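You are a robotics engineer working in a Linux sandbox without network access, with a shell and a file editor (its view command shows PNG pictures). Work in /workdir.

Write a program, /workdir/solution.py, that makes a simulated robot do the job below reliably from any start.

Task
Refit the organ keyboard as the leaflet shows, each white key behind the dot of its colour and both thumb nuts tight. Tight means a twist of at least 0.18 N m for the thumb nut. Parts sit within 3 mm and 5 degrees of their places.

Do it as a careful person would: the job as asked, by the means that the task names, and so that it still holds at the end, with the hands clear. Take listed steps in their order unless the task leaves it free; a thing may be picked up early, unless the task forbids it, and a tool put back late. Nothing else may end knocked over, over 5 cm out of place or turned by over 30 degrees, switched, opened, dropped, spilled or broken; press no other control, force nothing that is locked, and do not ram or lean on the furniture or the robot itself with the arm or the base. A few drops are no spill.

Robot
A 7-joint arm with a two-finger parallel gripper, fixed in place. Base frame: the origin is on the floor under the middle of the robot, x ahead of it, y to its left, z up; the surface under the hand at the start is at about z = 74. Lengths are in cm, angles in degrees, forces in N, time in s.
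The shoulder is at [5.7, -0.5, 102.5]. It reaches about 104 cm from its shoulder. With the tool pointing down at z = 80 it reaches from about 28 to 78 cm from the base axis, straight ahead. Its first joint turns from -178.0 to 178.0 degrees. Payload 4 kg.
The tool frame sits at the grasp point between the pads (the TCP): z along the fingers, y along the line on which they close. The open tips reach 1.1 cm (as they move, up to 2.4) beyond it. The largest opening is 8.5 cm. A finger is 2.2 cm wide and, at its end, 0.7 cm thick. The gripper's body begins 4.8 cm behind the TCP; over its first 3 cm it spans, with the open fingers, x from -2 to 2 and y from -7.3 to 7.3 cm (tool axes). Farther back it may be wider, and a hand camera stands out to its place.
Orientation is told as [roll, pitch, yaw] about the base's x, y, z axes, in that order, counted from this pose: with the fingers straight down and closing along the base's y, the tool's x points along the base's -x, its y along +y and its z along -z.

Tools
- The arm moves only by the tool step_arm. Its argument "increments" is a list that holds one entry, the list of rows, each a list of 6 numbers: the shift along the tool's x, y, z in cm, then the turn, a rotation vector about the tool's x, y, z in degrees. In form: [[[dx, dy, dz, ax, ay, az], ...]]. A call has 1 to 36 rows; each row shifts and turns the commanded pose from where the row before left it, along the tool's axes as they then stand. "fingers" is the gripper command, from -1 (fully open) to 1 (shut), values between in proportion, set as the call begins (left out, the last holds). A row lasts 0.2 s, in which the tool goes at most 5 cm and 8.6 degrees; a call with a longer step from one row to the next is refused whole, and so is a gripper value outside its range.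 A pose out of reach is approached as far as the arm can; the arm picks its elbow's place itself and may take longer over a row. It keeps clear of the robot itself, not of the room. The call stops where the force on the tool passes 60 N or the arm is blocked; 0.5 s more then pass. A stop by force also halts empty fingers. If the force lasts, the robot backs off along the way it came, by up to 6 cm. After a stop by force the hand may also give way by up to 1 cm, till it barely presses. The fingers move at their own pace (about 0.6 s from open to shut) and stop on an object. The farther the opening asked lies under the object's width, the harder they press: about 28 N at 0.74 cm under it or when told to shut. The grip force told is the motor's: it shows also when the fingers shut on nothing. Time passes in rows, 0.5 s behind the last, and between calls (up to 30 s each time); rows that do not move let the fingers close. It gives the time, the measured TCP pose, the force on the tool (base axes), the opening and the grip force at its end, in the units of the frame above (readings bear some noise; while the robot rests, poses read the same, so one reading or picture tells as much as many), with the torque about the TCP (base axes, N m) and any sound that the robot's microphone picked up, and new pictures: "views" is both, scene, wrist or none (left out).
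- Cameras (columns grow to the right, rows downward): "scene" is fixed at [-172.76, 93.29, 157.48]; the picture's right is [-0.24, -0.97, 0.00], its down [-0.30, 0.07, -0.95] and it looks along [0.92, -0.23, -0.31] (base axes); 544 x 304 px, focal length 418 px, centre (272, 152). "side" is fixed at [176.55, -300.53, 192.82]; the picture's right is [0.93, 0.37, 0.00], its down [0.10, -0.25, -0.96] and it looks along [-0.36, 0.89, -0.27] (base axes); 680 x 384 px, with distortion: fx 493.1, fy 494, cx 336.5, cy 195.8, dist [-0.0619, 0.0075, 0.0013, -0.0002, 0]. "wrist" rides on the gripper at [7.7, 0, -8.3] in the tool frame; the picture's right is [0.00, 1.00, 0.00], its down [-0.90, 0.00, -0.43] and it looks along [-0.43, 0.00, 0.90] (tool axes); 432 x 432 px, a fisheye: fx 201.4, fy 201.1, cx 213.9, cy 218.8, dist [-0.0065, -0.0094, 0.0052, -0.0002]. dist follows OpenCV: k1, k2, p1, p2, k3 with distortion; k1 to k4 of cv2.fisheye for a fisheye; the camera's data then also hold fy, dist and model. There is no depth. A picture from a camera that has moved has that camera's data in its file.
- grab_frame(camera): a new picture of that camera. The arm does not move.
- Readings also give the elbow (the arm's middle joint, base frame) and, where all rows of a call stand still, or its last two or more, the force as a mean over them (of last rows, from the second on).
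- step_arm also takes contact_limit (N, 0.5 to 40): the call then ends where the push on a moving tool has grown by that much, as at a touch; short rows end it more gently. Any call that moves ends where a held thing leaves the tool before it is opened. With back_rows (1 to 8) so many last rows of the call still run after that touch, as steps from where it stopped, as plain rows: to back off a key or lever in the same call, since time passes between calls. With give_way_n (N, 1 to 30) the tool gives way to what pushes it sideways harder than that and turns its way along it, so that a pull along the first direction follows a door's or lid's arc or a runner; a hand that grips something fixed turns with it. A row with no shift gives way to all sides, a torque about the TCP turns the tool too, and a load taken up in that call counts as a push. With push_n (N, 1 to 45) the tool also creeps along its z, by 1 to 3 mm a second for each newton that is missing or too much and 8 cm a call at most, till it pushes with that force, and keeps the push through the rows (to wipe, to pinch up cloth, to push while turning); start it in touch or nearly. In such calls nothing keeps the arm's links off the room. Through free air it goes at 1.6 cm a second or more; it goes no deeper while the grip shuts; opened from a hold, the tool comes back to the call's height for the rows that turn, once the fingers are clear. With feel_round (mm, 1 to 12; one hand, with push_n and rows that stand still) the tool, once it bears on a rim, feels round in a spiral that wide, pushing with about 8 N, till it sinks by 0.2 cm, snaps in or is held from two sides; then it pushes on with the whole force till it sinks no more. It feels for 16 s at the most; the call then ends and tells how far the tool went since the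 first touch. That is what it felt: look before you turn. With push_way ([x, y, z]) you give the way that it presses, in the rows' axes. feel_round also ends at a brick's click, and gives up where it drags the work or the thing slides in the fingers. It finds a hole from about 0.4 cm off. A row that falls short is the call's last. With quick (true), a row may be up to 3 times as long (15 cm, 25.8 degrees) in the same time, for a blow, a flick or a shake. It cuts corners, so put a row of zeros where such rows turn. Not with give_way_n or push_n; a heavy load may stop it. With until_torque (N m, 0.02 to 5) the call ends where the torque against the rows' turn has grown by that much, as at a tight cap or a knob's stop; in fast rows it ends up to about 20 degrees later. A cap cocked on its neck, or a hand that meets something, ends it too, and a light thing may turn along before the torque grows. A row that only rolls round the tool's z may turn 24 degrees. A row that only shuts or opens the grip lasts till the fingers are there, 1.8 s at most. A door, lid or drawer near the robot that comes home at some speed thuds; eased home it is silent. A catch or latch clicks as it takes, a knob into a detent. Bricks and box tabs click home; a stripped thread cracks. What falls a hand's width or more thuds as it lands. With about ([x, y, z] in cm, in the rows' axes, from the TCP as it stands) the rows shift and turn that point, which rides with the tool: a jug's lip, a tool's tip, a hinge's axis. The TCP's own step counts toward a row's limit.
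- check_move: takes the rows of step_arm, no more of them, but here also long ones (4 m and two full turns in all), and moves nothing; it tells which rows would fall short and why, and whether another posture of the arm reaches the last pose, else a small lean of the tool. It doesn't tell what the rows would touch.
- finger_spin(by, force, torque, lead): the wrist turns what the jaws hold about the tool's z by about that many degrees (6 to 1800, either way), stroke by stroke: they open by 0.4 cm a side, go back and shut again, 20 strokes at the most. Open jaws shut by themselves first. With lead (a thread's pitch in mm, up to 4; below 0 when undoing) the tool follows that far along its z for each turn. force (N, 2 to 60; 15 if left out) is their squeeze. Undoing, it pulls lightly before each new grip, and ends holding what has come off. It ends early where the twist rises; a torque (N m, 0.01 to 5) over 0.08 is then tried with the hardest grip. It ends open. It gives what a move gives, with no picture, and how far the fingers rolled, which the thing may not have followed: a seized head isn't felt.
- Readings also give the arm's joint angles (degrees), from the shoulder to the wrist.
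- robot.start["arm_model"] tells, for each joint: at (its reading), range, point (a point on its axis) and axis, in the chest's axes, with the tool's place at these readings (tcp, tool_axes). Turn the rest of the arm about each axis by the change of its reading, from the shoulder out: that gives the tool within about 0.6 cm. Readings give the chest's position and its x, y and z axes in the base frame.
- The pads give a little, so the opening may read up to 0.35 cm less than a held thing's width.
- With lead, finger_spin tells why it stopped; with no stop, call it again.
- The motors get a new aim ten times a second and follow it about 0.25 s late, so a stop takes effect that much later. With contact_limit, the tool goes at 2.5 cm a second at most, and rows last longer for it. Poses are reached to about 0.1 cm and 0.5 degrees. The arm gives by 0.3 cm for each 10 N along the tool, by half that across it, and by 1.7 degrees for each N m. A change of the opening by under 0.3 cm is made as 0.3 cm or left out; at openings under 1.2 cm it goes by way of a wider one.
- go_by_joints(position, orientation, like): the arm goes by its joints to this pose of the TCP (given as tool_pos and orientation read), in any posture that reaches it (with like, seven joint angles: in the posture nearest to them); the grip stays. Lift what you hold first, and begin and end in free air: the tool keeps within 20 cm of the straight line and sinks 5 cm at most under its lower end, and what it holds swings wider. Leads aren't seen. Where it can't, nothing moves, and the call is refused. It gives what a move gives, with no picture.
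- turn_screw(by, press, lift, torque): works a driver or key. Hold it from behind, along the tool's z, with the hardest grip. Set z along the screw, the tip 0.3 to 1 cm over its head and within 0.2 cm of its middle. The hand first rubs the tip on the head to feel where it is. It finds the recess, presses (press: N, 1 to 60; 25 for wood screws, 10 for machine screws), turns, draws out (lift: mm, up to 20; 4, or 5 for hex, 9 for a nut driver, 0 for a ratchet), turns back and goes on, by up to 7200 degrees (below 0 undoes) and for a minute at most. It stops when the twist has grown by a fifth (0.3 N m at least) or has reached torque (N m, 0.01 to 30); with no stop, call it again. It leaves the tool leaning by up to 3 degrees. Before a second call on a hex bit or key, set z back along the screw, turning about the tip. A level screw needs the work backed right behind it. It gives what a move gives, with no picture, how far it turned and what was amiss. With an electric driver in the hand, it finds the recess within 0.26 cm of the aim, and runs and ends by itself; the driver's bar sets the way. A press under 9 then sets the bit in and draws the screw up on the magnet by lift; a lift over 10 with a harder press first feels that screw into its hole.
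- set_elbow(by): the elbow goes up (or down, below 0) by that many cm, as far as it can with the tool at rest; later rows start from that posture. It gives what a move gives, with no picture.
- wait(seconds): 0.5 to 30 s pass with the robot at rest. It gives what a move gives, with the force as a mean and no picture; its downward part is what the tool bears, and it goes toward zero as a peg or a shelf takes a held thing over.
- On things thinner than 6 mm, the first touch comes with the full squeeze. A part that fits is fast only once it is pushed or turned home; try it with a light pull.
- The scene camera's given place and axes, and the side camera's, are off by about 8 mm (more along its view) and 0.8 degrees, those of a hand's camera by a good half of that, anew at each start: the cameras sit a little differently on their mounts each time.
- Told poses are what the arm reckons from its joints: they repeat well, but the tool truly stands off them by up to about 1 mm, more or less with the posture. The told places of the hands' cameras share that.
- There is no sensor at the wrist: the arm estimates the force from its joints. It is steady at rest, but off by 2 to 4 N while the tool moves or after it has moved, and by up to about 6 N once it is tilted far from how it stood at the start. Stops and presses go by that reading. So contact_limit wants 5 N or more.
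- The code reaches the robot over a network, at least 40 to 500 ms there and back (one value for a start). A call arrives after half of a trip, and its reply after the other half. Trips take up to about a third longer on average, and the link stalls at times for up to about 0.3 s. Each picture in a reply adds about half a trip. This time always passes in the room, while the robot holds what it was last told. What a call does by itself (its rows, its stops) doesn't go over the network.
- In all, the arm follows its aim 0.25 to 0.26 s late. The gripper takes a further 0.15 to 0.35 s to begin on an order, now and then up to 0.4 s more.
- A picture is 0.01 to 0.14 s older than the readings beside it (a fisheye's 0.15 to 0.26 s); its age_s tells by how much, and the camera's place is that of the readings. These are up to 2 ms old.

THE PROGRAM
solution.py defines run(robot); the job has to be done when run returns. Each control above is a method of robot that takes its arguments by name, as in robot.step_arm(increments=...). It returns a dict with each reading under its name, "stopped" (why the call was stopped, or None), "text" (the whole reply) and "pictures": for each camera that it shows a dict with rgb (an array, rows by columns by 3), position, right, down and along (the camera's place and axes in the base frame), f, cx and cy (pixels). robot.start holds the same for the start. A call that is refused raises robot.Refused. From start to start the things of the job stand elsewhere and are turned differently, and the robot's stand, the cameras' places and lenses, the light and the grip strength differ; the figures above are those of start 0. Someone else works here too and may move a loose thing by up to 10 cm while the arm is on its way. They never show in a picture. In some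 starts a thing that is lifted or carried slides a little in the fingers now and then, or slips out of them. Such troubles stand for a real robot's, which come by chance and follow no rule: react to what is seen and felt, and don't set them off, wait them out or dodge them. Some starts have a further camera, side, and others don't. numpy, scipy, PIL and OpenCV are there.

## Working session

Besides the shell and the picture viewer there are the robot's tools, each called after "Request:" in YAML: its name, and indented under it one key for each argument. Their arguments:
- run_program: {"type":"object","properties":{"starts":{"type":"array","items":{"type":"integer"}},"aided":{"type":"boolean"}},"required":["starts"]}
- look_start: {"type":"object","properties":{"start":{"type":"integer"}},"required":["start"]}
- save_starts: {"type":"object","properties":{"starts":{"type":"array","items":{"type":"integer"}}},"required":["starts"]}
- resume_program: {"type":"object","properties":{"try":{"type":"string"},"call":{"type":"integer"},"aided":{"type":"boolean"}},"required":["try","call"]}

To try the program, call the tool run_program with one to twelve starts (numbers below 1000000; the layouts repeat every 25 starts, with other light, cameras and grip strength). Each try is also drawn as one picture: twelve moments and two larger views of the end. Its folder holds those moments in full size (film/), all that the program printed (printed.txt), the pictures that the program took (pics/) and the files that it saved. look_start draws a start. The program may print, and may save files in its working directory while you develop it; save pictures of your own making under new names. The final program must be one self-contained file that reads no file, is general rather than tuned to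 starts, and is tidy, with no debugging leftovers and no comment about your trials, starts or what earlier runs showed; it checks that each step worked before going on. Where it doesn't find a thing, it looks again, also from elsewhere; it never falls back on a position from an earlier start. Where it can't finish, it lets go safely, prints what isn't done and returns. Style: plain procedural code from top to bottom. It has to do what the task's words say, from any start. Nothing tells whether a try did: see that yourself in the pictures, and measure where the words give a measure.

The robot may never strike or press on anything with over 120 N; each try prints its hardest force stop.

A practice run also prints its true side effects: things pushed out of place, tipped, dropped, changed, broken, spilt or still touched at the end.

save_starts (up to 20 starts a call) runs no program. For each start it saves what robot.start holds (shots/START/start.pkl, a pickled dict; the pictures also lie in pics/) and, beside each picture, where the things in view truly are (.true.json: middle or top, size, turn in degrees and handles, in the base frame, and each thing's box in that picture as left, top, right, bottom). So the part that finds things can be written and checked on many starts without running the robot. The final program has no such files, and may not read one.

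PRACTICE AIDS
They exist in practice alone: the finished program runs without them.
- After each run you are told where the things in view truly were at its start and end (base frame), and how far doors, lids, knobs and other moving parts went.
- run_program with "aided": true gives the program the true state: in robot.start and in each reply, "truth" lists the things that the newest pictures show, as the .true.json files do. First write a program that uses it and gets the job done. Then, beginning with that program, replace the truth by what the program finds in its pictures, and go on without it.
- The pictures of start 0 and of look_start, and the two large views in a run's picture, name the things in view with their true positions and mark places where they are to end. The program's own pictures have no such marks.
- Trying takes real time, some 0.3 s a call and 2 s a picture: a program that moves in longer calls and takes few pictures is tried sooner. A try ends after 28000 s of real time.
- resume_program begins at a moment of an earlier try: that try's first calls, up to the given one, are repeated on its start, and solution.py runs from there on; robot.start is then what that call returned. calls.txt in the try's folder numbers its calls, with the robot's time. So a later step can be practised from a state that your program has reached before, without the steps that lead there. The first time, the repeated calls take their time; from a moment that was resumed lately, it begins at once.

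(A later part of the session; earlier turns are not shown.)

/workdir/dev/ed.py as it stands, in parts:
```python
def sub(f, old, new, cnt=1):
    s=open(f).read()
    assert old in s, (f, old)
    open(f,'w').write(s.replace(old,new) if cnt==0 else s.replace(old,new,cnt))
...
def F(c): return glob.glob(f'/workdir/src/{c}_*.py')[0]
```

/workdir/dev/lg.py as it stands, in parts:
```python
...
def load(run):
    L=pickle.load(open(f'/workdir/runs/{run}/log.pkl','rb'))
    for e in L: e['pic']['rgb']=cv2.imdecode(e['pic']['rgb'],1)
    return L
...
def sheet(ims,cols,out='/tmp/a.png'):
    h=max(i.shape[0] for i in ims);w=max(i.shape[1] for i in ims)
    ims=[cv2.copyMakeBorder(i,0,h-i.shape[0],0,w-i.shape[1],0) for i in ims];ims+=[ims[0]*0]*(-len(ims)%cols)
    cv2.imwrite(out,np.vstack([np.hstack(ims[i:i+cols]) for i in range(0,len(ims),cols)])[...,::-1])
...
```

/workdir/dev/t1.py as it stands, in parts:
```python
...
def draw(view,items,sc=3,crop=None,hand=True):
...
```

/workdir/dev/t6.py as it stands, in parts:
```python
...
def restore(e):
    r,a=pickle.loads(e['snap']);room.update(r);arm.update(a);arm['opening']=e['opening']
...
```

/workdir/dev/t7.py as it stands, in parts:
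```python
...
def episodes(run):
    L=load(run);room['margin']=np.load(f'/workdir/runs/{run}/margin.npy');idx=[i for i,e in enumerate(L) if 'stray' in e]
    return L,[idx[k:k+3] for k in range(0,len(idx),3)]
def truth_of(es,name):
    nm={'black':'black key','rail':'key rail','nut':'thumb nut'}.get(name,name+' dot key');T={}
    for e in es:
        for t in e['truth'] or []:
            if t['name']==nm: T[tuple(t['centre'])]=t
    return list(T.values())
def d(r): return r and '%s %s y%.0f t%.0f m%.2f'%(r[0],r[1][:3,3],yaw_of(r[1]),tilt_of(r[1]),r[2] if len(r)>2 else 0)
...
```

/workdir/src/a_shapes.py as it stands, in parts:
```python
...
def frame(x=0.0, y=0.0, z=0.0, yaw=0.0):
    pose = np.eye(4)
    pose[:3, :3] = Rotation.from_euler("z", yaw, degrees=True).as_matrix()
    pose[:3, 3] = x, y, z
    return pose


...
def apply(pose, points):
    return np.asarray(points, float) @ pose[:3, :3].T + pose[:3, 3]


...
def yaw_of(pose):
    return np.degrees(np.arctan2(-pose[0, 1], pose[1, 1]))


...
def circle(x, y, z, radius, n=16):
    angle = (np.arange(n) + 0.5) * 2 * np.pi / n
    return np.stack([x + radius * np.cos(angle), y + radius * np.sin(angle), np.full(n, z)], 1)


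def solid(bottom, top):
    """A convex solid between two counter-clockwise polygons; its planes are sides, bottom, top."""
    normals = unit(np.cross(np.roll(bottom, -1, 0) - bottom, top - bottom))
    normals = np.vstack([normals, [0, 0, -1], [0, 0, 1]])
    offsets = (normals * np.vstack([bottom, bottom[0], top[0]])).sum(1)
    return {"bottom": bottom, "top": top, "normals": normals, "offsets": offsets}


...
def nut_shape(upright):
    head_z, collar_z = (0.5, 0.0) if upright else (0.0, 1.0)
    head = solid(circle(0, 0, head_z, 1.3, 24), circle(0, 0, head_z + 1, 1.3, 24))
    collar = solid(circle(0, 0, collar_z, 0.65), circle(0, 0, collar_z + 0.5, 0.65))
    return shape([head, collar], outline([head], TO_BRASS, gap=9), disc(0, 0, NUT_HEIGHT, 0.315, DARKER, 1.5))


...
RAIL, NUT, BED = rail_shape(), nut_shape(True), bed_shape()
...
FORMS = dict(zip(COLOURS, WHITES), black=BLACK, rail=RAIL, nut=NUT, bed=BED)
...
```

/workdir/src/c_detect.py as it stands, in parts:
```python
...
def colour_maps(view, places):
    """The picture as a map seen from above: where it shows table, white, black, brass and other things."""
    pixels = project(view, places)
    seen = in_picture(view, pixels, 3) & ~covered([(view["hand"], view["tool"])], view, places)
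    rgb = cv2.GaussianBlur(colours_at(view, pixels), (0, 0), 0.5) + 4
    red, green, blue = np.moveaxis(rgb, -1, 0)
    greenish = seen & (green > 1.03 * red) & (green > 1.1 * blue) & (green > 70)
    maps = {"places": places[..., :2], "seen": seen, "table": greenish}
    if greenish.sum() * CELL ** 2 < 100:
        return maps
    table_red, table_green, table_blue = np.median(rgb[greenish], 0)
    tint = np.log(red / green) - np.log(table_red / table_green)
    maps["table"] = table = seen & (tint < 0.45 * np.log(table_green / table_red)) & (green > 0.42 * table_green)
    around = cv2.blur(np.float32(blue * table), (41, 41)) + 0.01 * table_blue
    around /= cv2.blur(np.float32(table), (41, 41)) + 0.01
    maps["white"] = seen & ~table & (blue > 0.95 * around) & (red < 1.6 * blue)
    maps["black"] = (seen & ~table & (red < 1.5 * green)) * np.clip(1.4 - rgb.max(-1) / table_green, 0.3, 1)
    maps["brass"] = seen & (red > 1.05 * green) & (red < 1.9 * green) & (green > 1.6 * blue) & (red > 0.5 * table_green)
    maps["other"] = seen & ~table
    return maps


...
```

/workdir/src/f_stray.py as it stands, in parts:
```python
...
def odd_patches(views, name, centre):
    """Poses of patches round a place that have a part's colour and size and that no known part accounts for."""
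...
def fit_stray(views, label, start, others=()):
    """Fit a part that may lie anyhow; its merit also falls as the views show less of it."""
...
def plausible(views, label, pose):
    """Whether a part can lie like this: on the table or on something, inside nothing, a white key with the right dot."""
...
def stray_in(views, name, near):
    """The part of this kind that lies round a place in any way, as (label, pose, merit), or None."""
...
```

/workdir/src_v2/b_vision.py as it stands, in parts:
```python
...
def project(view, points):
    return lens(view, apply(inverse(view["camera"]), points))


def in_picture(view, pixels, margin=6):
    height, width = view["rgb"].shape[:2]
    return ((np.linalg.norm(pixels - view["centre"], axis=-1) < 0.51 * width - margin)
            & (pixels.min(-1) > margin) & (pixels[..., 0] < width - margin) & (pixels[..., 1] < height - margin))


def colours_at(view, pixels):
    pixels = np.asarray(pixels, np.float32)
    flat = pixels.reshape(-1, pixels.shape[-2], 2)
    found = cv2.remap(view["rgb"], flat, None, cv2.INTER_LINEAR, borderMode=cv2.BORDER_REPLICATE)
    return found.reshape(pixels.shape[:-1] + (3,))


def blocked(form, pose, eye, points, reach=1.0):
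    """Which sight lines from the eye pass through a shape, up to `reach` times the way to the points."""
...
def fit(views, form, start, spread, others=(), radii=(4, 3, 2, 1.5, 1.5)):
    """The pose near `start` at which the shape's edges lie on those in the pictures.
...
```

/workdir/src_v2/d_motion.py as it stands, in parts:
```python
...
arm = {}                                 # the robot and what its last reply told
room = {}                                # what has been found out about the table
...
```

```bash
cd /workdir && cat dev/hook.py dev/inj.py dev/build.sh dev/t7.py dev/t6.py dev/ev.sh dev/lg.py dev/ed.py; ls runs
```

```text
# ======== development hook
import pickle as _pk, time as _tm, traceback as _tb, sys as _sys
np.set_printoptions(suppress=True, precision=2, linewidth=200)
_log = []; _snaps = []; _n = [0]; _truth = {}; _out = open('trace.txt', 'w', buffering=1)
_note = note
def note(reply):
    r = _note(reply)
    chain = [f.name for f in _tb.extract_stack()[:-1] if f.name in globals() and f.name not in ('run', '_run', 'step', 'follow', 'note')]
    extra = [l for l in reply['text'].split('\n') if l.split(':')[0] not in reply and 'joints allow' not in l]
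    pic = (reply.get('pictures') or {}).get('wrist')
    if pic is not None:
        _log.append(dict(call=_n[0], tag='/'.join(chain), opening=arm['opening'], correction=arm['correction'].copy(), table_z=room['table_z'],
                         pic={k: (cv2.imencode('.png', v)[1] if k == 'rgb' else v) for k, v in pic.items()}, fits=[], truth=reply.get('truth')))
    if reply.get('truth'): _truth['now'] = reply['truth']
    print(f"  #{_n[0]} t={reply['clock']:.0f} {'/'.join(chain)}{' P%d' % (len(_log) - 1) if pic is not None else ''} p={arm['pose'][:3, 3]} pol={polar(arm['pose'])[[0,1,3,4,5]].round(0)} w={arm['opening']:.2f} F={arm['force']} j3,7={arm['joints'][2]:.0f},{arm['joints'][6]:.0f}",
          (reply['stopped'] or '')[:70], extra if extra and _n[0] else '', file=_out)
    _snaps.append(_pk.dumps(({k: v for k, v in room.items() if k != 'margin'}, {k: arm.get(k) for k in ('correction', 'held', 'part', 'width', 'held_seen')})))
    if pic is not None: _log[-1]['snap'] = _snaps[-1]
    _n[0] += 1
    return r
def dbg(*a): print('>>', *a, file=_out)
_run = run
def run(robot):
    t = _tm.process_time()
    try:
        _run(robot)
    except Exception:
        print(_tb.format_exc())
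    finally:
        print('cpu', _tm.process_time() - t)
        _pk.dump(_log, open('log.pkl', 'wb')); _pk.dump(_snaps, open('snaps.pkl', 'wb')); np.save('margin.npy', room.get('margin', 0))
def _wrap(fname, after):
    f = globals()[fname]
    def g(*a, **k):
        r = f(*a, **k); after(r, *a, **k); return r
    globals()[fname] = g
def _name(form): return ([k for k, v in FORMS.items() if v is form] + ['top'])[0]
_last = {}
def _fit(r, views, form, *a, **k):
    _last['fit'] = r
    if views[0] is arm.get('view') and _log and _tb.extract_stack()[-3].name not in ('settle', 'white_at', 'fit_stray'):
        n = _name(form); _log[-1]['fits'] = [f for f in _log[-1]['fits'] if f[0] != n or n in ('black', 'nut') and np.linalg.norm(f[1][:3, 3] - r[0][:3, 3]) > 2] + [(n, r[0])]
_wrap('fit', _fit)
_wrap('measure_held', lambda r, v, *a, **k: dbg('held', arm['part'], 'LOST' if arm['held'] is None else untwist(inverse(usual_hold(arm['part'])) @ arm['held']), r, 'share %.2f' % _last['fit'][1]))
_wrap('measure_bed', lambda r, *a: dbg('bed', r, untwist(_last['fit'][0]), 'share %.2f' % _last['fit'][1]))
_wrap('end_misses', lambda r, n, *a: abs(r).max() < 3 and dbg('ends', n, r.ravel()))
_wrap('seated', lambda r, v, n, s: dbg('SEATED', n, r, 'share %.2f' % _last['fit'][1]))
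def _stray(r, views, n, near):
    dbg('STRAY', n, 'near', near[:3, 3], r and (r[0], r[1][:3, 3].round(2), round(yaw_of(r[1]), 1), 'tilt %.0f share %.2f' % (tilt_of(r[1]), r[2])))
    for e in _log[-len(views):]:
        e['stray'] = (n, near); e['fits'] = [r[:2]] if r else []
_wrap('stray_in', _stray)
_wrap('choose_grip', lambda r, l, p: dbg('GRIP', l, r[1][:3, 3] - GRIPS[l][:3], r[2]))
_wrap('close_look', lambda r, l, p: r is None and dbg('NOT THERE', l, 'share %.2f' % _last['fit'][1]))
_wrap('turn_over', lambda r, l, p: dbg('TURNED', l))
_wrap('tighten', lambda r: dbg('TIGHT', r))
_wrap('install', lambda r, n, s: dbg('INSTALLED', n))
_wrap('inspect', lambda r, s: dbg('INSPECT', [n for n, _ in r]))
_wrap('calibrate', lambda r: dbg('CAL', r, untwist(arm['correction']), room['table_z'], untwist(room['bed'])))
_wrap('list_parts', lambda r, v: dbg('PARTS', [(n, *np.round([*p[:2, 3], yaw_of(p), m], 1).tolist()) for n, p, m in room['loose']]))
_wrap('pick_up', lambda r, n, p: dbg('PICK', n, r))
_wrap('put_down', lambda r: dbg('PUT'))
_wrap('lower_in', lambda r, n, s: dbg('LOWER', n, r))
if 'INJECT' in globals():
    _rng = []; _budget = [None]; _pick0 = pick_up; _follow0 = follow; _done = {}
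    def pick_up(label, pose):
        if not _rng: _rng.append(np.random.default_rng(int(abs(arm['joints'][0]) * 1000) + SEED))
        r = _pick0(label, pose); k = len(room['fitted'])
        _budget[0] = int(_rng[0].uniform(4, 85)) if r and _done.get(k, 0) < (2 if kind(label) in ('nut', 'rail') else 1) and _rng[0].random() < INJECT.get(kind(label), INJECT['white']) else None
        return r
    def follow(poses, **o):
        if arm['held'] is None: _budget[0] = None
        if _budget[0] is None or o.get('contact_limit') == 8.0: return _follow0(poses, **o)
        if _budget[0] >= len(poses):
            _budget[0] -= len(poses); return _follow0(poses, **o)
        k, _budget[0] = _budget[0], None; n = len(room['fitted']); _done[n] = _done.get(n, 0) + 1
        if k: _follow0(poses[:k], **o)
        dbg('INJECT', arm['part'], 'in bed frame', untwist(inverse(room['bed']) @ arm['pose'] @ arm['held']).round(1))
        _follow0(poses[k:k + 4], fingers=1 - 2 * (arm['width'] + 0.5) / 8.5)
        set_fingers(arm['width'] + 0.9)
        return False
if 'RESUME' in globals():
    import base64 as _b64, zlib as _zl
    _n[0] = RESUME_CALL; _snaps += [None] * RESUME_CALL
    def survey():
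        r, a = _pk.loads(_b64.b64decode(RESUME)); room.update(r); arm.update(a)
        room['fitted'] = [(n, [s for st in STAGES for _, s in st if np.allclose(s, p)][0]) for n, p in room['fitted']]
        room['margin'] = np.frombuffer(_zl.decompress(_b64.b64decode(RESUME_MARGIN)), np.uint8).reshape(221, 221) / 4; look()
INJECT = dict(white=0.6, black=0.7, rail=0.8, nut=0.8); SEED = 1
#!/bin/bash
# build.sh final | dev [extra.py]
cd /workdir
python3 - "$@" <<'P'
import sys,glob
parts=[open(f).read().strip('\n') for f in sorted(glob.glob('src/[a-z]_*.py'))]
s='\n\n\n'.join(parts)+'\n'
if sys.argv[1]!='final':
    for f in sys.argv[2:]: s+='\n\n'+open(f).read()
    import os,pickle,base64
    if os.environ.get('R'):
        run,call=os.environ['R'].split(':');sn=pickle.load(open(f'runs/{run}/snaps.pkl','rb'))
        s+='\nRESUME=%r\nRESUME_CALL=%s\n'%(base64.b64encode(sn[min(int(call)+1,len(sn)-1)]).decode(),call)
        import zlib,numpy as np
        s+='RESUME_MARGIN=%r\n'%base64.b64encode(zlib.compress(np.uint8(np.minimum(np.load(f'runs/{run}/margin.npy'),12)*4).tobytes())).decode()
    s+=open('dev/hook.py').read()
compile(s,'s','exec');open('solution.py','w').write(s)
P
# replay stray_in on logged episodes
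import sys;sys.path.insert(0,'/workdir/dev')
from t6 import *
import t1,time
def episodes(run):
    L=load(run);room['margin']=np.load(f'/workdir/runs/{run}/margin.npy');idx=[i for i,e in enumerate(L) if 'stray' in e]
    return L,[idx[k:k+3] for k in range(0,len(idx),3)]
def truth_of(es,name):
    nm={'black':'black key','rail':'key rail','nut':'thumb nut'}.get(name,name+' dot key');T={}
    for e in es:
        for t in e['truth'] or []:
            if t['name']==nm: T[tuple(t['centre'])]=t
    return list(T.values())
def d(r): return r and '%s %s y%.0f t%.0f m%.2f'%(r[0],r[1][:3,3],yaw_of(r[1]),tilt_of(r[1]),r[2] if len(r)>2 else 0)
if __name__=='__main__':
 ims=[]
 for arg in sys.argv[1:]:
  run,_,sel=arg.partition(':');L,E=episodes(run)
  for k,ep in enumerate(E):
    if sel and k not in eval('[%s]'%sel): continue
    es=[L[i] for i in ep];restore(es[-1]);name,near=es[-1]['stray'];t=time.time();vs=[V(e) for e in es]
    r=stray_in(vs,name,near);T=truth_of(es,name);err=''
    if r and T:
        c=apply(r[1],corners_of(FORMS[r[0]]));c=(c.min(0)+c.max(0))/2;err='err %.1f'%min(np.linalg.norm(c-t['centre']) for t in T)
    elif T: err='true '+str([t['centre'] for t in T if np.linalg.norm(t['centre']-near[:3,3])<20])
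    old=es[-1]['fits'];same=bool(r)==bool(old) and (not r or r[0]==old[0][0] and abs(r[1]-old[0][1]).max()<.3)
    print(run[4:],k,'P%d'%ep[0],'%.0fs'%(time.time()-t),name,'->',d(r),err,'' if same else 'WAS '+str(old and d(old[0])))
    ims+=[label(draw(v,[(FORMS[r[0]],r[1],())] if r else [],1,None,False),f'{run[4:]} {k} {name}') for v in vs]
 sheet(ims[:12],3)
import sys;sys.path.insert(0,'/workdir/dev')
from lg import *
np.set_printoptions(precision=2)
def restore(e):
    r,a=pickle.loads(e['snap']);room.update(r);arm.update(a);arm['opening']=e['opening']
if __name__=='__main__':
 for run in sys.argv[1:]:
  L=load(run);print(run);n=0
  for i,e in enumerate(L):
    restore(e)
    if 'line_up' not in e['tag'] or arm['part'] not in('nut','rail') or arm['held'] is None: continue
    n+=1
    if n>12: break
    v=V(e);held=[(FORMS[arm['part']],v['tool']@arm['held'])]
    if n==1: ref=room['bed']
    start=frame(*ref[:2,3],room['table_z'],yaw_of(ref))
    o=''
    kb=keyboard();rail=[placed(RAIL,s)['edges'] for nm,s in room['fitted'] if nm=='rail']
    for form,oth in((BED,fitted_parts()+held),(kb,held),(shape(BED['solids'],kb['edges']),fitted_parts()+held),(shape(BED['solids'],kb['edges'],*[r[r[:,18]<=1] for r in rail]),fitted_parts()+held)):
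      p,s=fit([v],form,start,ON_PLACE,oth)
      d=inverse(start)@p;o+=' | '+' '.join('%5.2f'%x for x in (apply(d,[-11.15,6.12,0])-[-11.15,6.12,0])[:2].tolist()+(apply(d,[11.15,6.12,0])-[11.15,6.12,0])[:2].tolist())+' s%.2f'%s
    print('P%d'%i,arm['part'][:3],o)
#!/bin/bash
# ev.sh RUN : unusual events
awk '/^  #/{match($0,/#[0-9]+/);c=substr($0,RSTART,RLENGTH); if(match($0,/ P[0-9]+ /))p=substr($0,RSTART+1,RLENGTH-2); if($0~/left the tool/)print c,"LEFT"; if($0~/passed 60|blocked/)print c,$0} /^>> /{print c,p,$0}' /workdir/runs/$1/trace.txt | grep -vE '>> (ends|bed True|held .* True|PARTS|CAL True|PICK .* True|LOWER .* True|SEATED .* True|SEATED .* 0.00|INSPECT \[\]|GRIP [a-z]* \[0. 0. 0.\] 1.5|TIGHT True|held .*(facing|overturned|LOST))' | sed 's/near \[[^]]*\]//; s/np.float64//; s/array//; s/>> //; s/  */ /g; s/in bed frame//' | awk '/INSTALLED/{if(n)print "   -> " $NF; n=0; next}{n=1;print}' | cut -c1-130
import sys;sys.path.insert(0,'dev')
from t1 import *
def load(run):
    L=pickle.load(open(f'/workdir/runs/{run}/log.pkl','rb'))
    for e in L: e['pic']['rgb']=cv2.imdecode(e['pic']['rgb'],1)
    return L
def V(e,cor=None): return make_view(e['pic'],e['opening'],e['correction'] if cor is None else cor)
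def sheet(ims,cols,out='/tmp/a.png'):
    h=max(i.shape[0] for i in ims);w=max(i.shape[1] for i in ims)
    ims=[cv2.copyMakeBorder(i,0,h-i.shape[0],0,w-i.shape[1],0) for i in ims];ims+=[ims[0]*0]*(-len(ims)%cols)
    cv2.imwrite(out,np.vstack([np.hstack(ims[i:i+cols]) for i in range(0,len(ims),cols)])[...,::-1])
def label(im,t): cv2.putText(im,t,(4,14),0,.45,(255,255,0),1,cv2.LINE_AA);return im
def show(run,idx,sc=1,cols=4,crop=None):
    L=load(run);sheet([label(draw(V(L[i]),L[i]['fits'] and [(FORMS.get(n,BLACK_TAIL),p,()) for n,p in L[i]['fits']] if sc>1 else [],sc,crop,False),f"P{i} #{L[i]['call']} {L[i]['tag'][-40:]}") for i in idx],cols)
if __name__=='__main__': show(sys.argv[1],eval(sys.argv[2]),**eval('dict(%s)'%(sys.argv[3] if len(sys.argv)>3 else '')))
def sub(f, old, new, cnt=1):
    s=open(f).read()
    assert old in s, (f, old)
    open(f,'w').write(s.replace(old,new) if cnt==0 else s.replace(old,new,cnt))
def between(f,a,b,new):
    s=open(f).read(); i=s.index(a); j=s.index(b,i) if b else len(s)
    open(f,'w').write(s[:i]+new+s[j:])
import glob
def F(c): return glob.glob(f'/workdir/src/{c}_*.py')[0]
002_start1
004_start0
005_start20
006_start20
007_start20
008_start10
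008_start18
008_start19
008_start2
009_start2
010_start2
011_start2
012_start2
013_start2
014_start2
015_start2
016_start2
017_start2
018_start2
019_start2
020_start2
021_start3
021_start4
021_start5
021_start6
022_start2
023_start11
023_start7
023_start8
023_start9
024_start9
025_start12
025_start13
025_start14
025_start15
```

```bash
cd /workdir && dev/ev.sh 025_start12 | tail -45; python3 dev/lg.py 025_start12 "[186,187,188,189,190,219,220,221]" "sc=1,cols=4"
```

```text
#661 P154 TURNED black facing left
#669 P157 STRAY black ('black', ([57.88, 10.86, 74.01]), (176.6), 'tilt 1 share 0.87')
   -> black
#779 P182 INJECT nut  [ 1.3 -18.6 0.9 0.1 0.1 -147.9]
#783 P182 PUT
#789 P183 NOT THERE nut share 0.17
#789 P183 PICK nut False
#797 P186 STRAY nut ('nut', ([60.3 , 23.76, 73.91]), (-107.1), 'tilt 3 share 0.74')
#806 LEFT
#806 P187 PICK nut False
#814 P190 STRAY nut None
#833 P193 PUT
   -> nut
#896 P208 INJECT nut  [ 0.5 -18. 3.5 0.3 0.7 105.9]
#898 P208 LOWER nut False
#906 P211 STRAY nut ('nut overturned', ([62.82, 24.46, 73.81]), (1.8), 'tilt 2 share 0.77')
#906 P211 GRIP nut overturned [0. 0. 0.] 1.5
#927 P214 PUT
#935 P217 STRAY nut ('nut overturned', ([54.64, 15.21, 73.83]), (1.7), 'tilt 3 share 0.74')
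#951 P218 TURNED nut overturned
#960 P221 STRAY nut None
#965 P222 NOT THERE nut share 0.18
#965 P222 PICK nut False
#973 P225 STRAY nut None
#1002 P235 STRAY nut None
#1015 P238 STRAY nut None
#1023 P241 STRAY nut None
#1035 P244 STRAY nut None
#1043 P247 STRAY nut None
#1064 P255 NOT THERE nut share 0.23
#1064 P255 PICK nut False
#1072 P258 STRAY nut None
#1091 P265 NOT THERE nut share 0.23
#1091 P265 PICK nut False
#1099 P268 STRAY nut None
#1126 P277 STRAY nut None
#1139 P280 STRAY nut None
#1147 P283 STRAY nut None
#1159 P286 STRAY nut None
#1167 P289 STRAY nut None
#1191 P299 STRAY nut None
#1198 P302 STRAY nut None
#1205 P305 STRAY nut None
#1212 P308 STRAY nut None
#1219 P311 STRAY nut None
```

View /tmp/a.png

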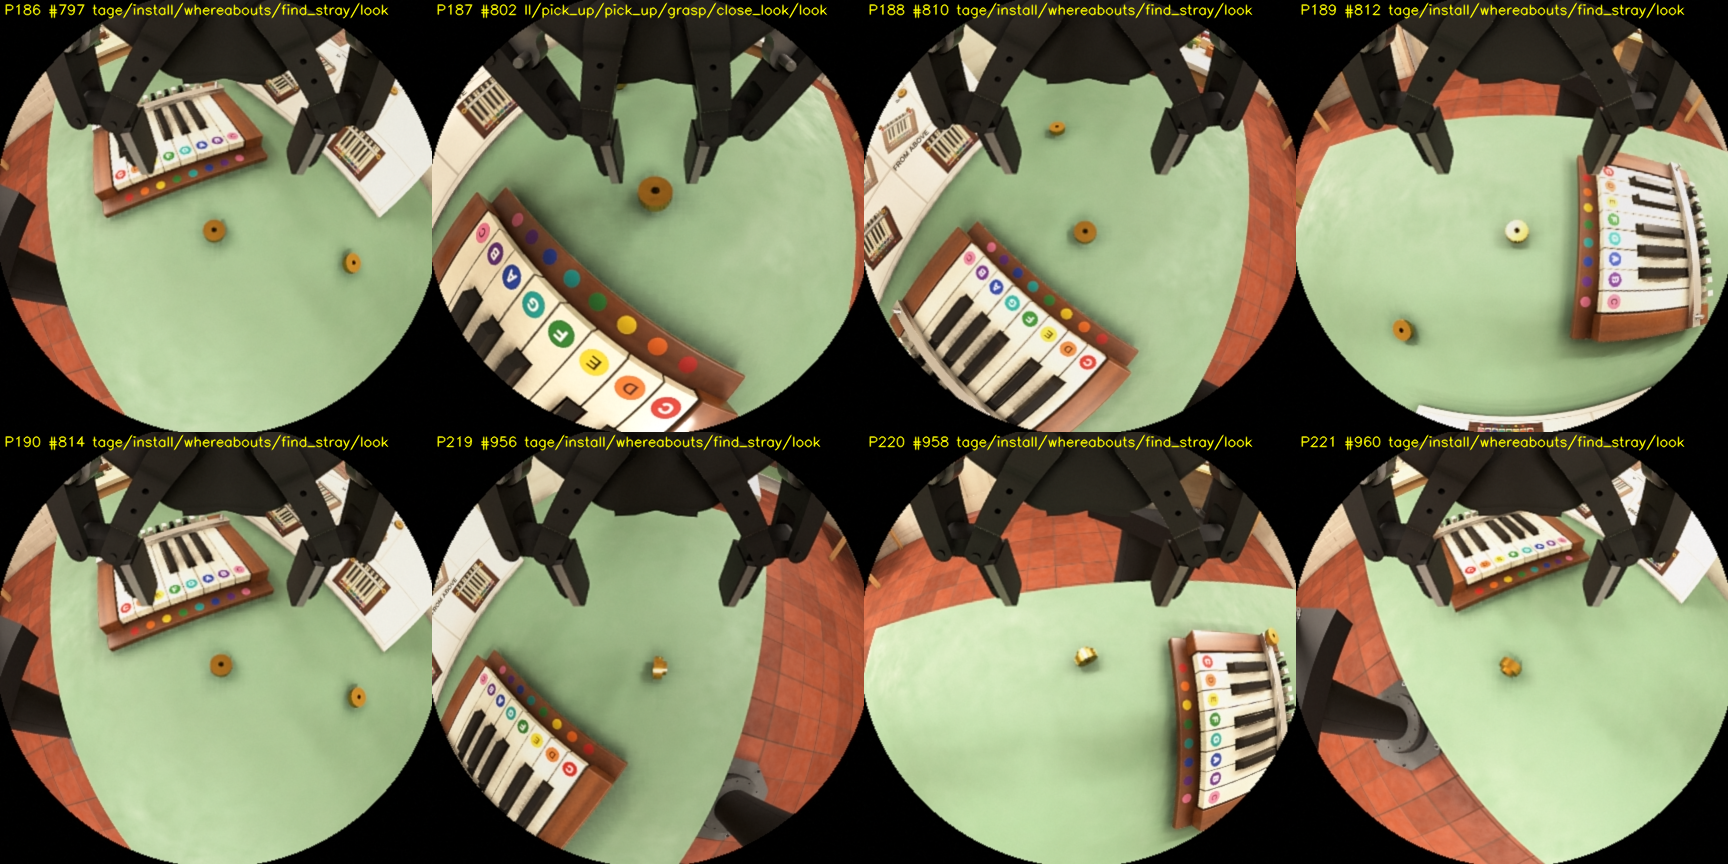

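```bash
cd /workdir && cat dev/t1.py | head -50; cat > dev/t10.py <<'E'
# details of stray_in for one episode
import sys;sys.path.insert(0,'/workdir/dev')
from t7 import *
run,k=sys.argv[1].split(':');L,E=episodes(run);ep=E[int(k)]
es=[L[i] for i in ep];restore(es[-1]);name,near=es[-1]['stray'];vs=[V(e) for e in es]
print(ep,name,near[:3,3],[t['centre'] for t in truth_of(es,name)])
for p in odd_patches(vs,name,near[:3,3]): print('patch',p[:3,3],round(yaw_of(p)))
import t1
allf=[];f0=t1.fit_stray
g=stray_in.__globals__
def fs(*a):
    r=f0(*a);allf.append((len(a),r));return r
g['fit_stray']=fs
print('->',d(stray_in(vs,name,near)))
for n in (3,4):
    for _,r in sorted([x for x in allf if x[0]==n],key=lambda x:-x[1][2])[:6]: print(n,d(r),plausible(vs,*r[:2]))
E
python3 - <<'E'
import sys;sys.path.insert(0,'/workdir/dev')
from t7 import *
for run in ('025_start12','025_start13','025_start14','025_start15','023_start8'):
    L,E=episodes(run)
    print(run,[(k,ep[0],L[ep[0]]['stray'][0]) for k,ep in enumerate(E)][:24])
E
```

```text
import pickle,sys
import glob
exec(compile(''.join(open(f).read() for f in sorted(glob.glob('/workdir/src/[a-z]_*.py'))),'SRC','exec'))
np.set_printoptions(suppress=True,precision=3,linewidth=170)
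def draw(view,items,sc=3,crop=None,hand=True):
    im=cv2.resize(view['rgb'].astype(np.uint8),None,fx=sc,fy=sc,interpolation=cv2.INTER_CUBIC)
    for form,pose,others in items:
        e,a=visible_edges(view,form,pose,others)
        if not len(e): continue
        t,n,w=find_edges(view,pose,e,a,1.5);px=project(view,apply(pose,e[:,:3]))
        for p,q,ww,nn in zip(px,t,w,n):
            ok=ww>.2 and abs((p-q)@nn)<.8
            cv2.circle(im,tuple(np.round((p+.5)*sc-.5).astype(int).tolist()),1,(0,0,255) if ok else (255,0,255),-1)
    if hand:
        g=np.stack(np.meshgrid(np.linspace(-1.6,1.6,300),np.linspace(-1.6,1.9,300)),-1);P=apply(view['camera'],np.concatenate([g,np.ones((300,300,1))],-1)*40)
        b=blocked(view['hand'],view['tool'],view['camera'][:3,3],P).astype(np.uint8);b=b-cv2.erode(b,np.ones((3,3)))
        for p in project(view,P[b>0]): cv2.circle(im,tuple(np.round((p+.5)*sc-.5).astype(int).tolist()),0,(255,255,0),-1)
    im=im[::-1,::-1]
    if crop: im=im[crop[1]*sc:crop[3]*sc,crop[0]*sc:crop[2]*sc]
    return np.ascontiguousarray(im)
if __name__=='__main__':
    print(MOUNT)
    x0=np.load('/tmp/cal20.npy');cor=twist(np.r_[x0[:3],np.degrees(x0[3:6])])
    L=lambda r:pickle.load(open(f'runs/{r}_start20/shots.pkl','rb'))
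    S5,S6=L('005'),L('006')
    V=lambda s:make_view(s['pictures']['wrist'],s.get('grip_width',8.5),cor)
    ims=[]
    import time;t=time.time()
    v=V(S5[2]);p,sh=fit(v,BED,frame(50.5,5.3,74,-100),[1,1,.3,.3,.3,3]);print(untwist(p),sh,time.time()-t);ims.append(draw(v,[(BED,p,())],2))
    v=V(S6[21]);p,sh=fit(v,WHITES[1],frame(42,23.8,79.2,-85.2),[1,1,.3,3,1,3]);print(untwist(p),sh);ims.append(draw(v,[(WHITES[1],p,())],2))
    v=V(S6[29]);p,sh=fit(v,BLACK,frame(55.17,-17.05,79.2,-175.3),[.3,1,.3,3,1,1]);print(untwist(p),sh);ims.append(draw(v,[(BLACK,p,())],2))
    v=V(S6[19]);p,sh=fit(v,WHITES[1],frame(42,23.8,74,-85.2),[1,1,.3,.3,.3,3]);print(untwist(p),sh);ims.append(draw(v,[(WHITES[1],p,())],2))
    cv2.imwrite('/tmp/a.png',np.vstack([np.hstack(ims[:2]),np.hstack(ims[2:])])[...,::-1])
025_start12 [(0, 24, 'orange'), (1, 66, 'pink'), (2, 71, 'pink'), (3, 77, 'pink'), (4, 81, 'pink'), (5, 99, 'black'), (6, 115, 'black'), (7, 121, 'black'), (8, 145, 'black'), (9, 151, 'black'), (10, 155, 'black'), (11, 184, 'nut'), (12, 188, 'nut'), (13, 209, 'nut'), (14, 215, 'nut'), (15, 219, 'nut'), (16, 223, 'nut'), (17, 233, 'nut'), (18, 236, 'nut'), (19, 239, 'nut'), (20, 242, 'nut'), (21, 245, 'nut'), (22, 256, 'nut'), (23, 266, 'nut')]
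025_start13 [(0, 40, 'green'), (1, 56, 'purple'), (2, 61, 'purple'), (3, 67, 'purple'), (4, 71, 'purple'), (5, 85, 'pink'), (6, 91, 'black'), (7, 105, 'black'), (8, 143, 'rail'), (9, 154, 'nut')]
025_start14 [(0, 15, 'red'), (1, 36, 'yellow'), (2, 59, 'purple'), (3, 82, 'black'), (4, 86, 'black'), (5, 90, 'black'), (6, 94, 'black'), (7, 98, 'black'), (8, 102, 'black'), (9, 108, 'black'), (10, 112, 'black'), (11, 117, 'black'), (12, 156, 'black'), (13, 187, 'nut'), (14, 198, 'nut')]
025_start15 [(0, 29, 'yellow'), (1, 51, 'teal'), (2, 58, 'blue'), (3, 63, 'purple'), (4, 106, 'black'), (5, 111, 'black'), (6, 131, 'nut'), (7, 136, 'nut'), (8, 147, 'nut'), (9, 159, 'nut'), (10, 170, 'nut'), (11, 173, 'nut'), (12, 176, 'nut'), (13, 179, 'nut'), (14, 182, 'nut'), (15, 194, 'nut'), (16, 205, 'nut'), (17, 209, 'nut'), (18, 221, 'nut'), (19, 233, 'nut'), (20, 245, 'nut'), (21, 257, 'nut'), (22, 269, 'nut'), (23, 281, 'nut')]
023_start8 [(0, 110, 'black'), (1, 114, 'black'), (2, 118, 'black'), (3, 121, 'black'), (4, 127, 'black'), (5, 131, 'black'), (6, 135, 'black'), (7, 139, 'black'), (8, 158, 'rail'), (9, 163, 'rail'), (10, 334, 'nut'), (11, 338, 'nut')]
```

```bash
cd /workdir && python3 dev/t10.py 025_start12:12; python3 dev/t10.py 025_start12:15; python3 dev/t10.py 025_start15:6
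```

```text
[188, 189, 190] nut [60.29 23.81 76.89] [[60.2, 23.8, 74.7]]
patch [56.29 46.31 76.6 ] 0
patch [51.54 28.56 74.  ] 0
patch [58.54 43.56 76.6 ] 0
patch [56.04 47.81 75.3 ] 0
patch [62.04 39.56 75.3 ] 0
patch [58.29 45.06 75.3 ] 0
-> None
3 nut facing left [52.04 28.71 73.73] y119 t15 m0.37 False
3 nut facing left [52.24 28.76 73.77] y-51 t15 m0.37 False
3 nut facing left [61.74 39.51 76.4 ] y133 t40 m0.36 False
3 nut facing left [62.55 38.17 75.98] y-77 t25 m0.35 False
3 nut facing left [62.4  39.   75.33] y-134 t10 m0.34 False
3 nut facing left [57.47 46.94 76.76] y-10 t45 m0.34 False
4 nut facing left [62.1  39.38 75.88] y-53 t39 m0.45 False
4 nut facing left [55.43 45.62 77.2 ] y-133 t46 m0.41 True
4 nut facing left [56.11 46.1  76.86] y-114 t9 m0.41 True
4 nut facing left [55.41 45.6  77.23] y-135 t46 m0.41 True
4 nut facing left [55.41 45.68 77.19] y-133 t43 m0.41 True
4 nut facing left [56.31 46.14 76.84] y-110 t10 m0.39 True
[219, 220, 221] nut [54.69 15.34 75.17] [[53.8, 14.7, 75.2]]
patch [51.69 28.34 74.  ] 0
patch [52.19 27.84 75.3 ] 0
patch [61.94 40.34 75.3 ] 0
patch [54.44 14.59 74.  ] 0
patch [61.19 39.09 76.6 ] 0
patch [54.19 14.59 75.3 ] 0
-> None
3 nut overturned [61.52 37.79 79.16] y44 t116 m0.59 False
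3 nut facing left [62.2 38.7 77.4] y-142 t42 m0.50 True
3 nut facing left [54.14 14.87 74.14] y-118 t12 m0.48 True
3 nut facing left [62.19 38.73 77.4 ] y-140 t43 m0.48 True
3 nut facing left [53.9  15.03 74.15] y-114 t12 m0.47 False
3 nut facing left [53.93 15.13 74.19] y-115 t16 m0.47 False
4 nut facing left [62.2  37.89 77.92] y-156 t48 m0.51 True
4 nut facing left [61.89 38.33 77.89] y-139 t45 m0.51 True
4 nut facing left [61.9  38.32 77.89] y-140 t45 m0.51 True
4 nut facing left [61.89 38.34 77.89] y-139 t45 m0.50 True
4 nut facing left [61.9  38.33 77.88] y-139 t45 m0.50 True
4 nut facing left [61.89 38.35 77.89] y-139 t45 m0.50 True
[131, 132, 133] nut [52.35  6.7  81.47] [[52.3, 6.4, 80.1]]
patch [ 46.35 -17.8   75.27] 0
patch [ 46.35 -16.05  76.57] 0
patch [ 50.35 -15.8   76.57] 0
patch [ 49.85 -17.8   75.27] 0
patch [ 46.35 -14.3   77.87] 0
patch [ 50.6  -14.05  77.87] 0
-> None
3 nut facing left [ 50.6  -16.15  77.15] y-88 t49 m0.44 True
3 nut facing left [ 50.16 -15.98  77.29] y-111 t54 m0.44 True
3 nut facing left [ 49.91 -16.26  77.11] y-88 t49 m0.40 True
3 nut facing left [ 50.17 -19.98  73.75] y92 t33 m0.38 False
3 nut facing left [ 50.61 -15.28  77.3 ] y-110 t47 m0.37 True
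3 nut facing left [ 50.95 -15.95  77.28] y-64 t54 m0.37 True
4 nut facing left [ 50.49 -16.48  77.13] y-89 t55 m0.46 False
4 nut facing left [ 51.38 -14.81  76.97] y-91 t41 m0.45 True
4 nut facing left [ 51.09 -15.53  77.18] y-88 t36 m0.44 True
4 nut facing left [ 51.06 -14.9   77.06] y-101 t41 m0.41 True
4 nut facing left [ 50.1  -15.52  77.33] y-106 t46 m0.41 True
4 nut facing left [ 50.98 -16.3   77.2 ] y-62 t59 m0.40 False
```

```bash
cd /workdir && cat > /tmp/v.py <<'E'
import sys;sys.path.insert(0,'/workdir/dev')
from t7 import *
L=load('025_start12');ims=[]
print([t for t in L[221]['truth'] if 'nut' in t['name']])
restore(L[221]);vs=[V(L[i]) for i in (219,220,221)]
r=max((fit_stray(vs,'nut facing left',frame(53.8,14.7,room['table_z'],y)) for y in range(0,360,30)),key=lambda r:r[2]);print(d(r))
for items in ([],[(FORMS[r[0]],r[1],())]):
  for v in vs:
    c=(431-project(v,[[53.8,14.7,75.2]])[0]).astype(int)
    ims.append(draw(v,items,10,(c[0]-22,c[1]-22,c[0]+22,c[1]+22),False))
sheet(ims,3)
E
python3 /tmp/v.py
```

```text
[{'name': 'thumb nut', 'centre': [53.8, 14.7, 75.2], 'size': [2.6, 2.6, 1.5], 'yaw': -26.0, 'tilt': 90, 'foot_top_z': [73.5, 76.9]}]
nut facing left [54.13 14.87 74.14] y-117 t12 m0.49
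```

View /tmp/a.png

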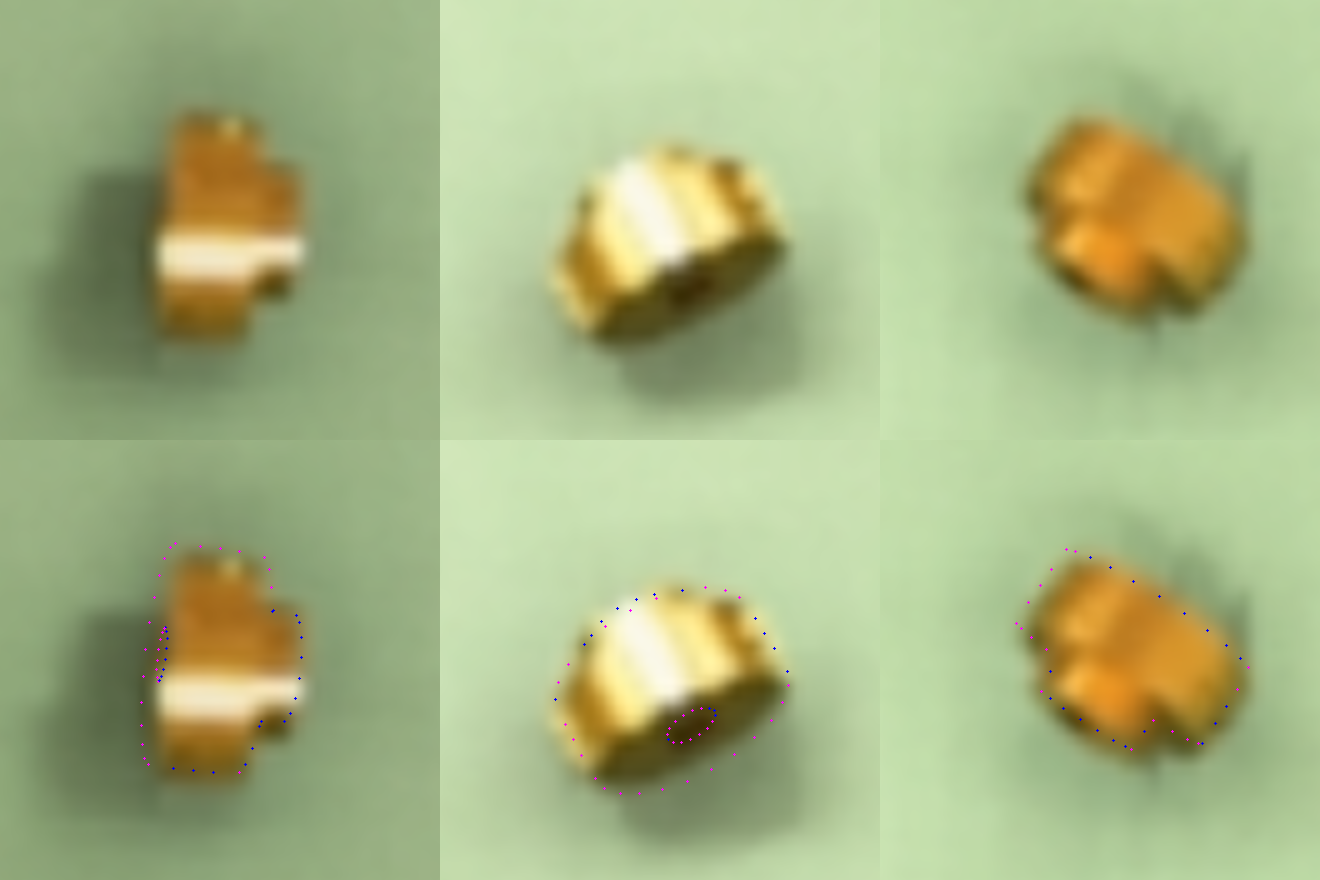

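```bash
cd /workdir && cat > /tmp/v.py <<'E'
import sys;sys.path.insert(0,'/workdir/dev')
from t7 import *
q=lambda a:np.percentile(a,[3,15,50,85,97]).round(2)
for run in ['023_start7','023_start8','023_start9','023_start11','025_start12','025_start13','025_start14','025_start15']:
    L=load(run);W=[];B=[];K=[]
    e0=[e for e in L if 'close_look' in e['tag']][0];restore(e0);nuts=[p for n,p,m in room['loose'] if n=='nut'];bed=room['bed']
    for e in L[:120]:
        if 'snap' not in e: continue
        restore(e);v=V(e,None)
        if room['bed'] is None or not np.any(e['correction']!=np.eye(4)): continue
        def take(P,others=()):
            px=project(v,P);ok=in_picture(v,px)&~blocked(v['hand'],v['tool'],v['camera'][:3,3],P)&(np.linalg.norm(P-v['camera'][:3,3],axis=1)<35)
            return colours_at(v,px)[ok]+4
        if arm['held'] is None:
            W.append(take(apply(room['bed'],[[s*11,y,3.7] for s in(-1,1) for y in range(-6,4,2)])))
            for n,p,m in room['loose']:
                if n=='nut' and m>.55: B.append(take(apply(p,circle(0,0,1.5,.8,8))))
    o=run
    for nm,X in (('wood',W),('brass',B)):
        X=np.vstack(X);r,g,b=np.log(X).T
        print(run,nm,len(X),'r/g',q(r-g),'g/b',q(g-b),'diff',q(2*g-r-b))
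E
python3 /tmp/v.py
```

```text
023_start7 wood 216 r/g [0.25 0.37 0.44 0.48 0.51] g/b [0.17 0.34 0.44 0.51 0.56] diff [-0.07 -0.04  0.01  0.04  0.06]
023_start7 brass 45 r/g [0.23 0.28 0.31 0.33 0.33] g/b [0.77 0.91 1.12 1.13 1.14] diff [0.54 0.64 0.79 0.81 0.82]
023_start8 wood 217 r/g [0.29 0.45 0.55 0.59 0.61] g/b [0.18 0.35 0.49 0.55 0.6 ] diff [-0.14 -0.1  -0.06 -0.02  0.01]
023_start8 brass 92 r/g [0.31 0.33 0.38 0.42 0.43] g/b [0.74 0.82 1.01 1.16 1.19] diff [0.43 0.49 0.62 0.74 0.77]
023_start9 wood 212 r/g [0.37 0.48 0.57 0.62 0.64] g/b [0.28 0.43 0.54 0.6  0.67] diff [-0.1  -0.07 -0.03  0.01  0.03]
023_start9 brass 162 r/g [0.27 0.33 0.37 0.4  0.43] g/b [0.71 0.81 0.97 1.18 1.26] diff [0.42 0.48 0.59 0.77 0.86]
023_start11 wood 224 r/g [0.34 0.43 0.49 0.53 0.55] g/b [0.31 0.39 0.47 0.54 0.58] diff [-0.07 -0.05 -0.01  0.02  0.04]
023_start11 brass 216 r/g [0.25 0.29 0.32 0.35 0.37] g/b [0.75 0.87 1.01 1.13 1.17] diff [0.5  0.57 0.68 0.78 0.82]
025_start12 wood 172 r/g [0.24 0.41 0.52 0.56 0.6 ] g/b [0.18 0.33 0.47 0.53 0.58] diff [-0.1  -0.09 -0.05 -0.01  0.03]Traceback (most recent call last):
  File "/tmp/v.py", line 20, in <module>
    X=np.vstack(X);r,g,b=np.log(X).T
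    return _nx.concatenate(arrs, 0, dtype=dtype, casting=casting)
           ~~~~~~~~~~~~~~~^^^^^^^^^^^^^^^^^^^^^^^^^^^^^^^^^^^^^^^
ValueError: need at least one array to concatenate
```

```bash
cd /workdir && for r in runs/02[35]_*; do echo $r; grep PARTS $r/trace.txt | sed "s/>> PARTS //; s/[(),']//g" | python3 -c "
import sys,re
for l in sys.stdin:
    t=l.strip('[]\n').split();rows=[t[i:i+5] for i in range(0,len(t),5)]
    print('  ',len(rows),[' '.join(r[:3]+r[4:]) for r in rows if float(r[4])<0.58 or len(rows)<4])" | head -4; done
```

```text
runs/023_start11
   16 []
runs/023_start7
   16 []
runs/023_start8
   16 ['yellow 42.3 25.5 0.5', 'pink 45.9 22.0 0.5']
runs/023_start9
   16 []
runs/025_start12
   16 ['pink 59.5 13.4 0.5', 'nut 72.1 33.4 0.5', 'nut 79.0 23.1 0.4']
   2 ['nut 60.3 23.8 0.6', 'nut 33.1 40.9 0.5']
   0 []
   1 ['nut 53.8 14.5 0.4']
runs/025_start13
   16 ['yellow 46.4 14.8 0.5', 'nut 69.3 26.8 0.5', 'nut 68.5 37.8 0.5']
runs/025_start14
   16 ['nut 72.2 28.7 0.5']
runs/025_start15
   16 ['nut 64.1 -24.0 0.5', 'nut 62.5 -30.3 0.5']
   1 ['nut 55.9 14.9 0.3']
   1 ['black 49.1 -70.2 0.5']
   1 ['nut 58.6 -0.3 0.3']
```

```bash
cd /workdir && python3 - <<'E'
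import sys;sys.path.insert(0,'dev')
from ed import *
sub(F('a'),"solid(circle(0, 0, collar_z, 0.65), circle(0, 0, collar_z + 0.5, 0.65))","solid(circle(0, 0, collar_z, 0.78), circle(0, 0, collar_z + 0.5, 0.78))")
sub(F('c'),"""maps["brass"] = seen & (red > 1.05 * green) & (red < 1.9 * green) & (green > 1.6 * blue) & (red > 0.5 * table_green)""","""maps["brass"] = seen & (red > green) & (green ** 2 > 1.25 * red * blue)""")
E
cat > /tmp/v.py <<'E'
import sys;sys.path.insert(0,'/workdir/dev')
from t7 import *
ims=[]
for run,i in (('025_start12',187),('025_start14',186)):
  L=load(run);e=L[i];restore(e);v=V(e);T=[t for t in e['truth'] if 'nut' in t['name']]
  st=room['astray']['nut'];print(st[:3,3],T and T[0]['centre'],[(n,p[:3,3]) for n,p in e['fits']])
  spread=(1,1,.02,.06,.06,.01)
  r=fit([v],NUT,st,spread,(),(6,4,3,2,1.5));r2=fit([v],NUT,st,spread,(),(3,2,1.5));print(r[0][:3,3],r[1],r2[0][:3,3],r2[1])
  c=(431-project(v,apply(st,[[0,0,1]]))[0]).astype(int)
  for items in ([],[(NUT,r[0],())],[(NUT,r2[0],())]):
    ims.append(draw(v,items,7,(c[0]-32,c[1]-32,c[0]+32,c[1]+32),False))
sheet(ims,3)
E
python3 /tmp/v.py; grep -n -A12 "P187" runs/025_start12/trace.txt | cut -c1-200 | head -14
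```

```text
[60.3  23.76 74.  ] [60.2, 23.8, 74.7] [('nut', array([60.25, 23.81, 74.  ])), ('nut overturned', array([60.25, 23.8 , 74.  ]))]
[60.25 23.81 74.  ] 0.8338518461112133 [60.25 23.81 74.  ] 0.8315064950335259
[66.95 37.7  73.99] [66.7, 37.0, 74.7] [('nut', array([66.76, 37.53, 73.99])), ('nut overturned', array([66.59, 37.07, 74.  ]))]
[66.76 37.53 73.99] 0.24691004650335324 [66.86 37.55 73.99] 0.18746745267406922
1184:  #802 t=1634 do_stage/install/pick_up/pick_up/grasp/close_look/look P187 p=[60.45 23.84 79.73] pol=[ 24.  59. 139.   0.   0.] w=4.08 F=[-0.5  1.3  0.7] j3,7=-20,127  
1185-  #803 t=1635 do_stage/install/pick_up/pick_up/grasp/move p=[60.26 23.78 78.8 ] pol=[ 24.  59. 140.   0.   0.] w=4.08 F=[0.1 0.6 1.1] j3,7=-20,127  
1186-  #804 t=1637 do_stage/install/pick_up/pick_up/grasp/move p=[60.23 23.74 76.89] pol=[ 24.  59. 139.  -0.  -0.] w=4.08 F=[0.3 0.8 2. ] j3,7=-19,126  
1187-  #805 t=1639 do_stage/install/pick_up/pick_up/grasp/set_fingers p=[60.23 23.75 76.9 ] pol=[ 24.  59. 139.  -0.  -0.] w=2.52 F=[0.4 0.6 2.1] j3,7=-19,126  
1188-  #806 t=1641 do_stage/install/pick_up/pick_up/grasp/move p=[60.27 23.75 79.79] pol=[ 24.  59. 139.  -0.  -0.] w=0.00 F=[-0.1  1.  -0.3] j3,7=-20,126 stopped in row 7: the held thing left the too
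1189->> PICK nut False
1190-  #807 t=1643 do_stage/install/whereabouts/find_stray/set_fingers p=[60.28 23.76 79.78] pol=[ 24.  59. 139.  -0.  -0.] w=8.52 F=[-0.2  1.  -0.3] j3,7=-20,126  
1191-  #808 t=1644 do_stage/install/whereabouts/find_stray/travel/swing p=[60.23 23.72 89.08] pol=[ 24.  59. 139.  -0.  -0.] w=8.52 F=[-0.4  1.2  0.2] j3,7=-22,128  
1192-  #809 t=1646 do_stage/install/whereabouts/find_stray/travel/swing p=[60.3  23.86 88.89] pol=[ 24.  59. 140.  -0.   0.] w=8.52 F=[0.5 0.7 1.1] j3,7=-22,129  
1193-  #810 t=1647 do_stage/install/whereabouts/find_stray/look P188 p=[60.3  23.86 88.91] pol=[ 24.  59. 140.  -0.   0.] w=8.52 F=[0.5 0.6 1.1] j3,7=-22,129  
1194-  #811 t=1651 do_stage/install/whereabouts/find_stray/travel/swing p=[60.19 23.84 89.04] pol=[24. 59. 20.  0. -0.] w=8.52 F=[-0.5 -0.7  1.4] j3,7=6,24  
1195-  #812 t=1652 do_stage/install/whereabouts/find_stray/look P189 p=[60.32 23.88 89.05] pol=[24. 59. 20.  0. -0.] w=8.52 F=[-0.6 -0.7  1.5] j3,7=6,24  
1196-  #813 t=1657 do_stage/install/whereabouts/find_stray/travel/swing p=[60.21 23.87 89.02] pol=[  24.   59. -100.   -0.    0.] w=8.52 F=[-0.5 -0.3  1.4] j3,7=35,-83  
```

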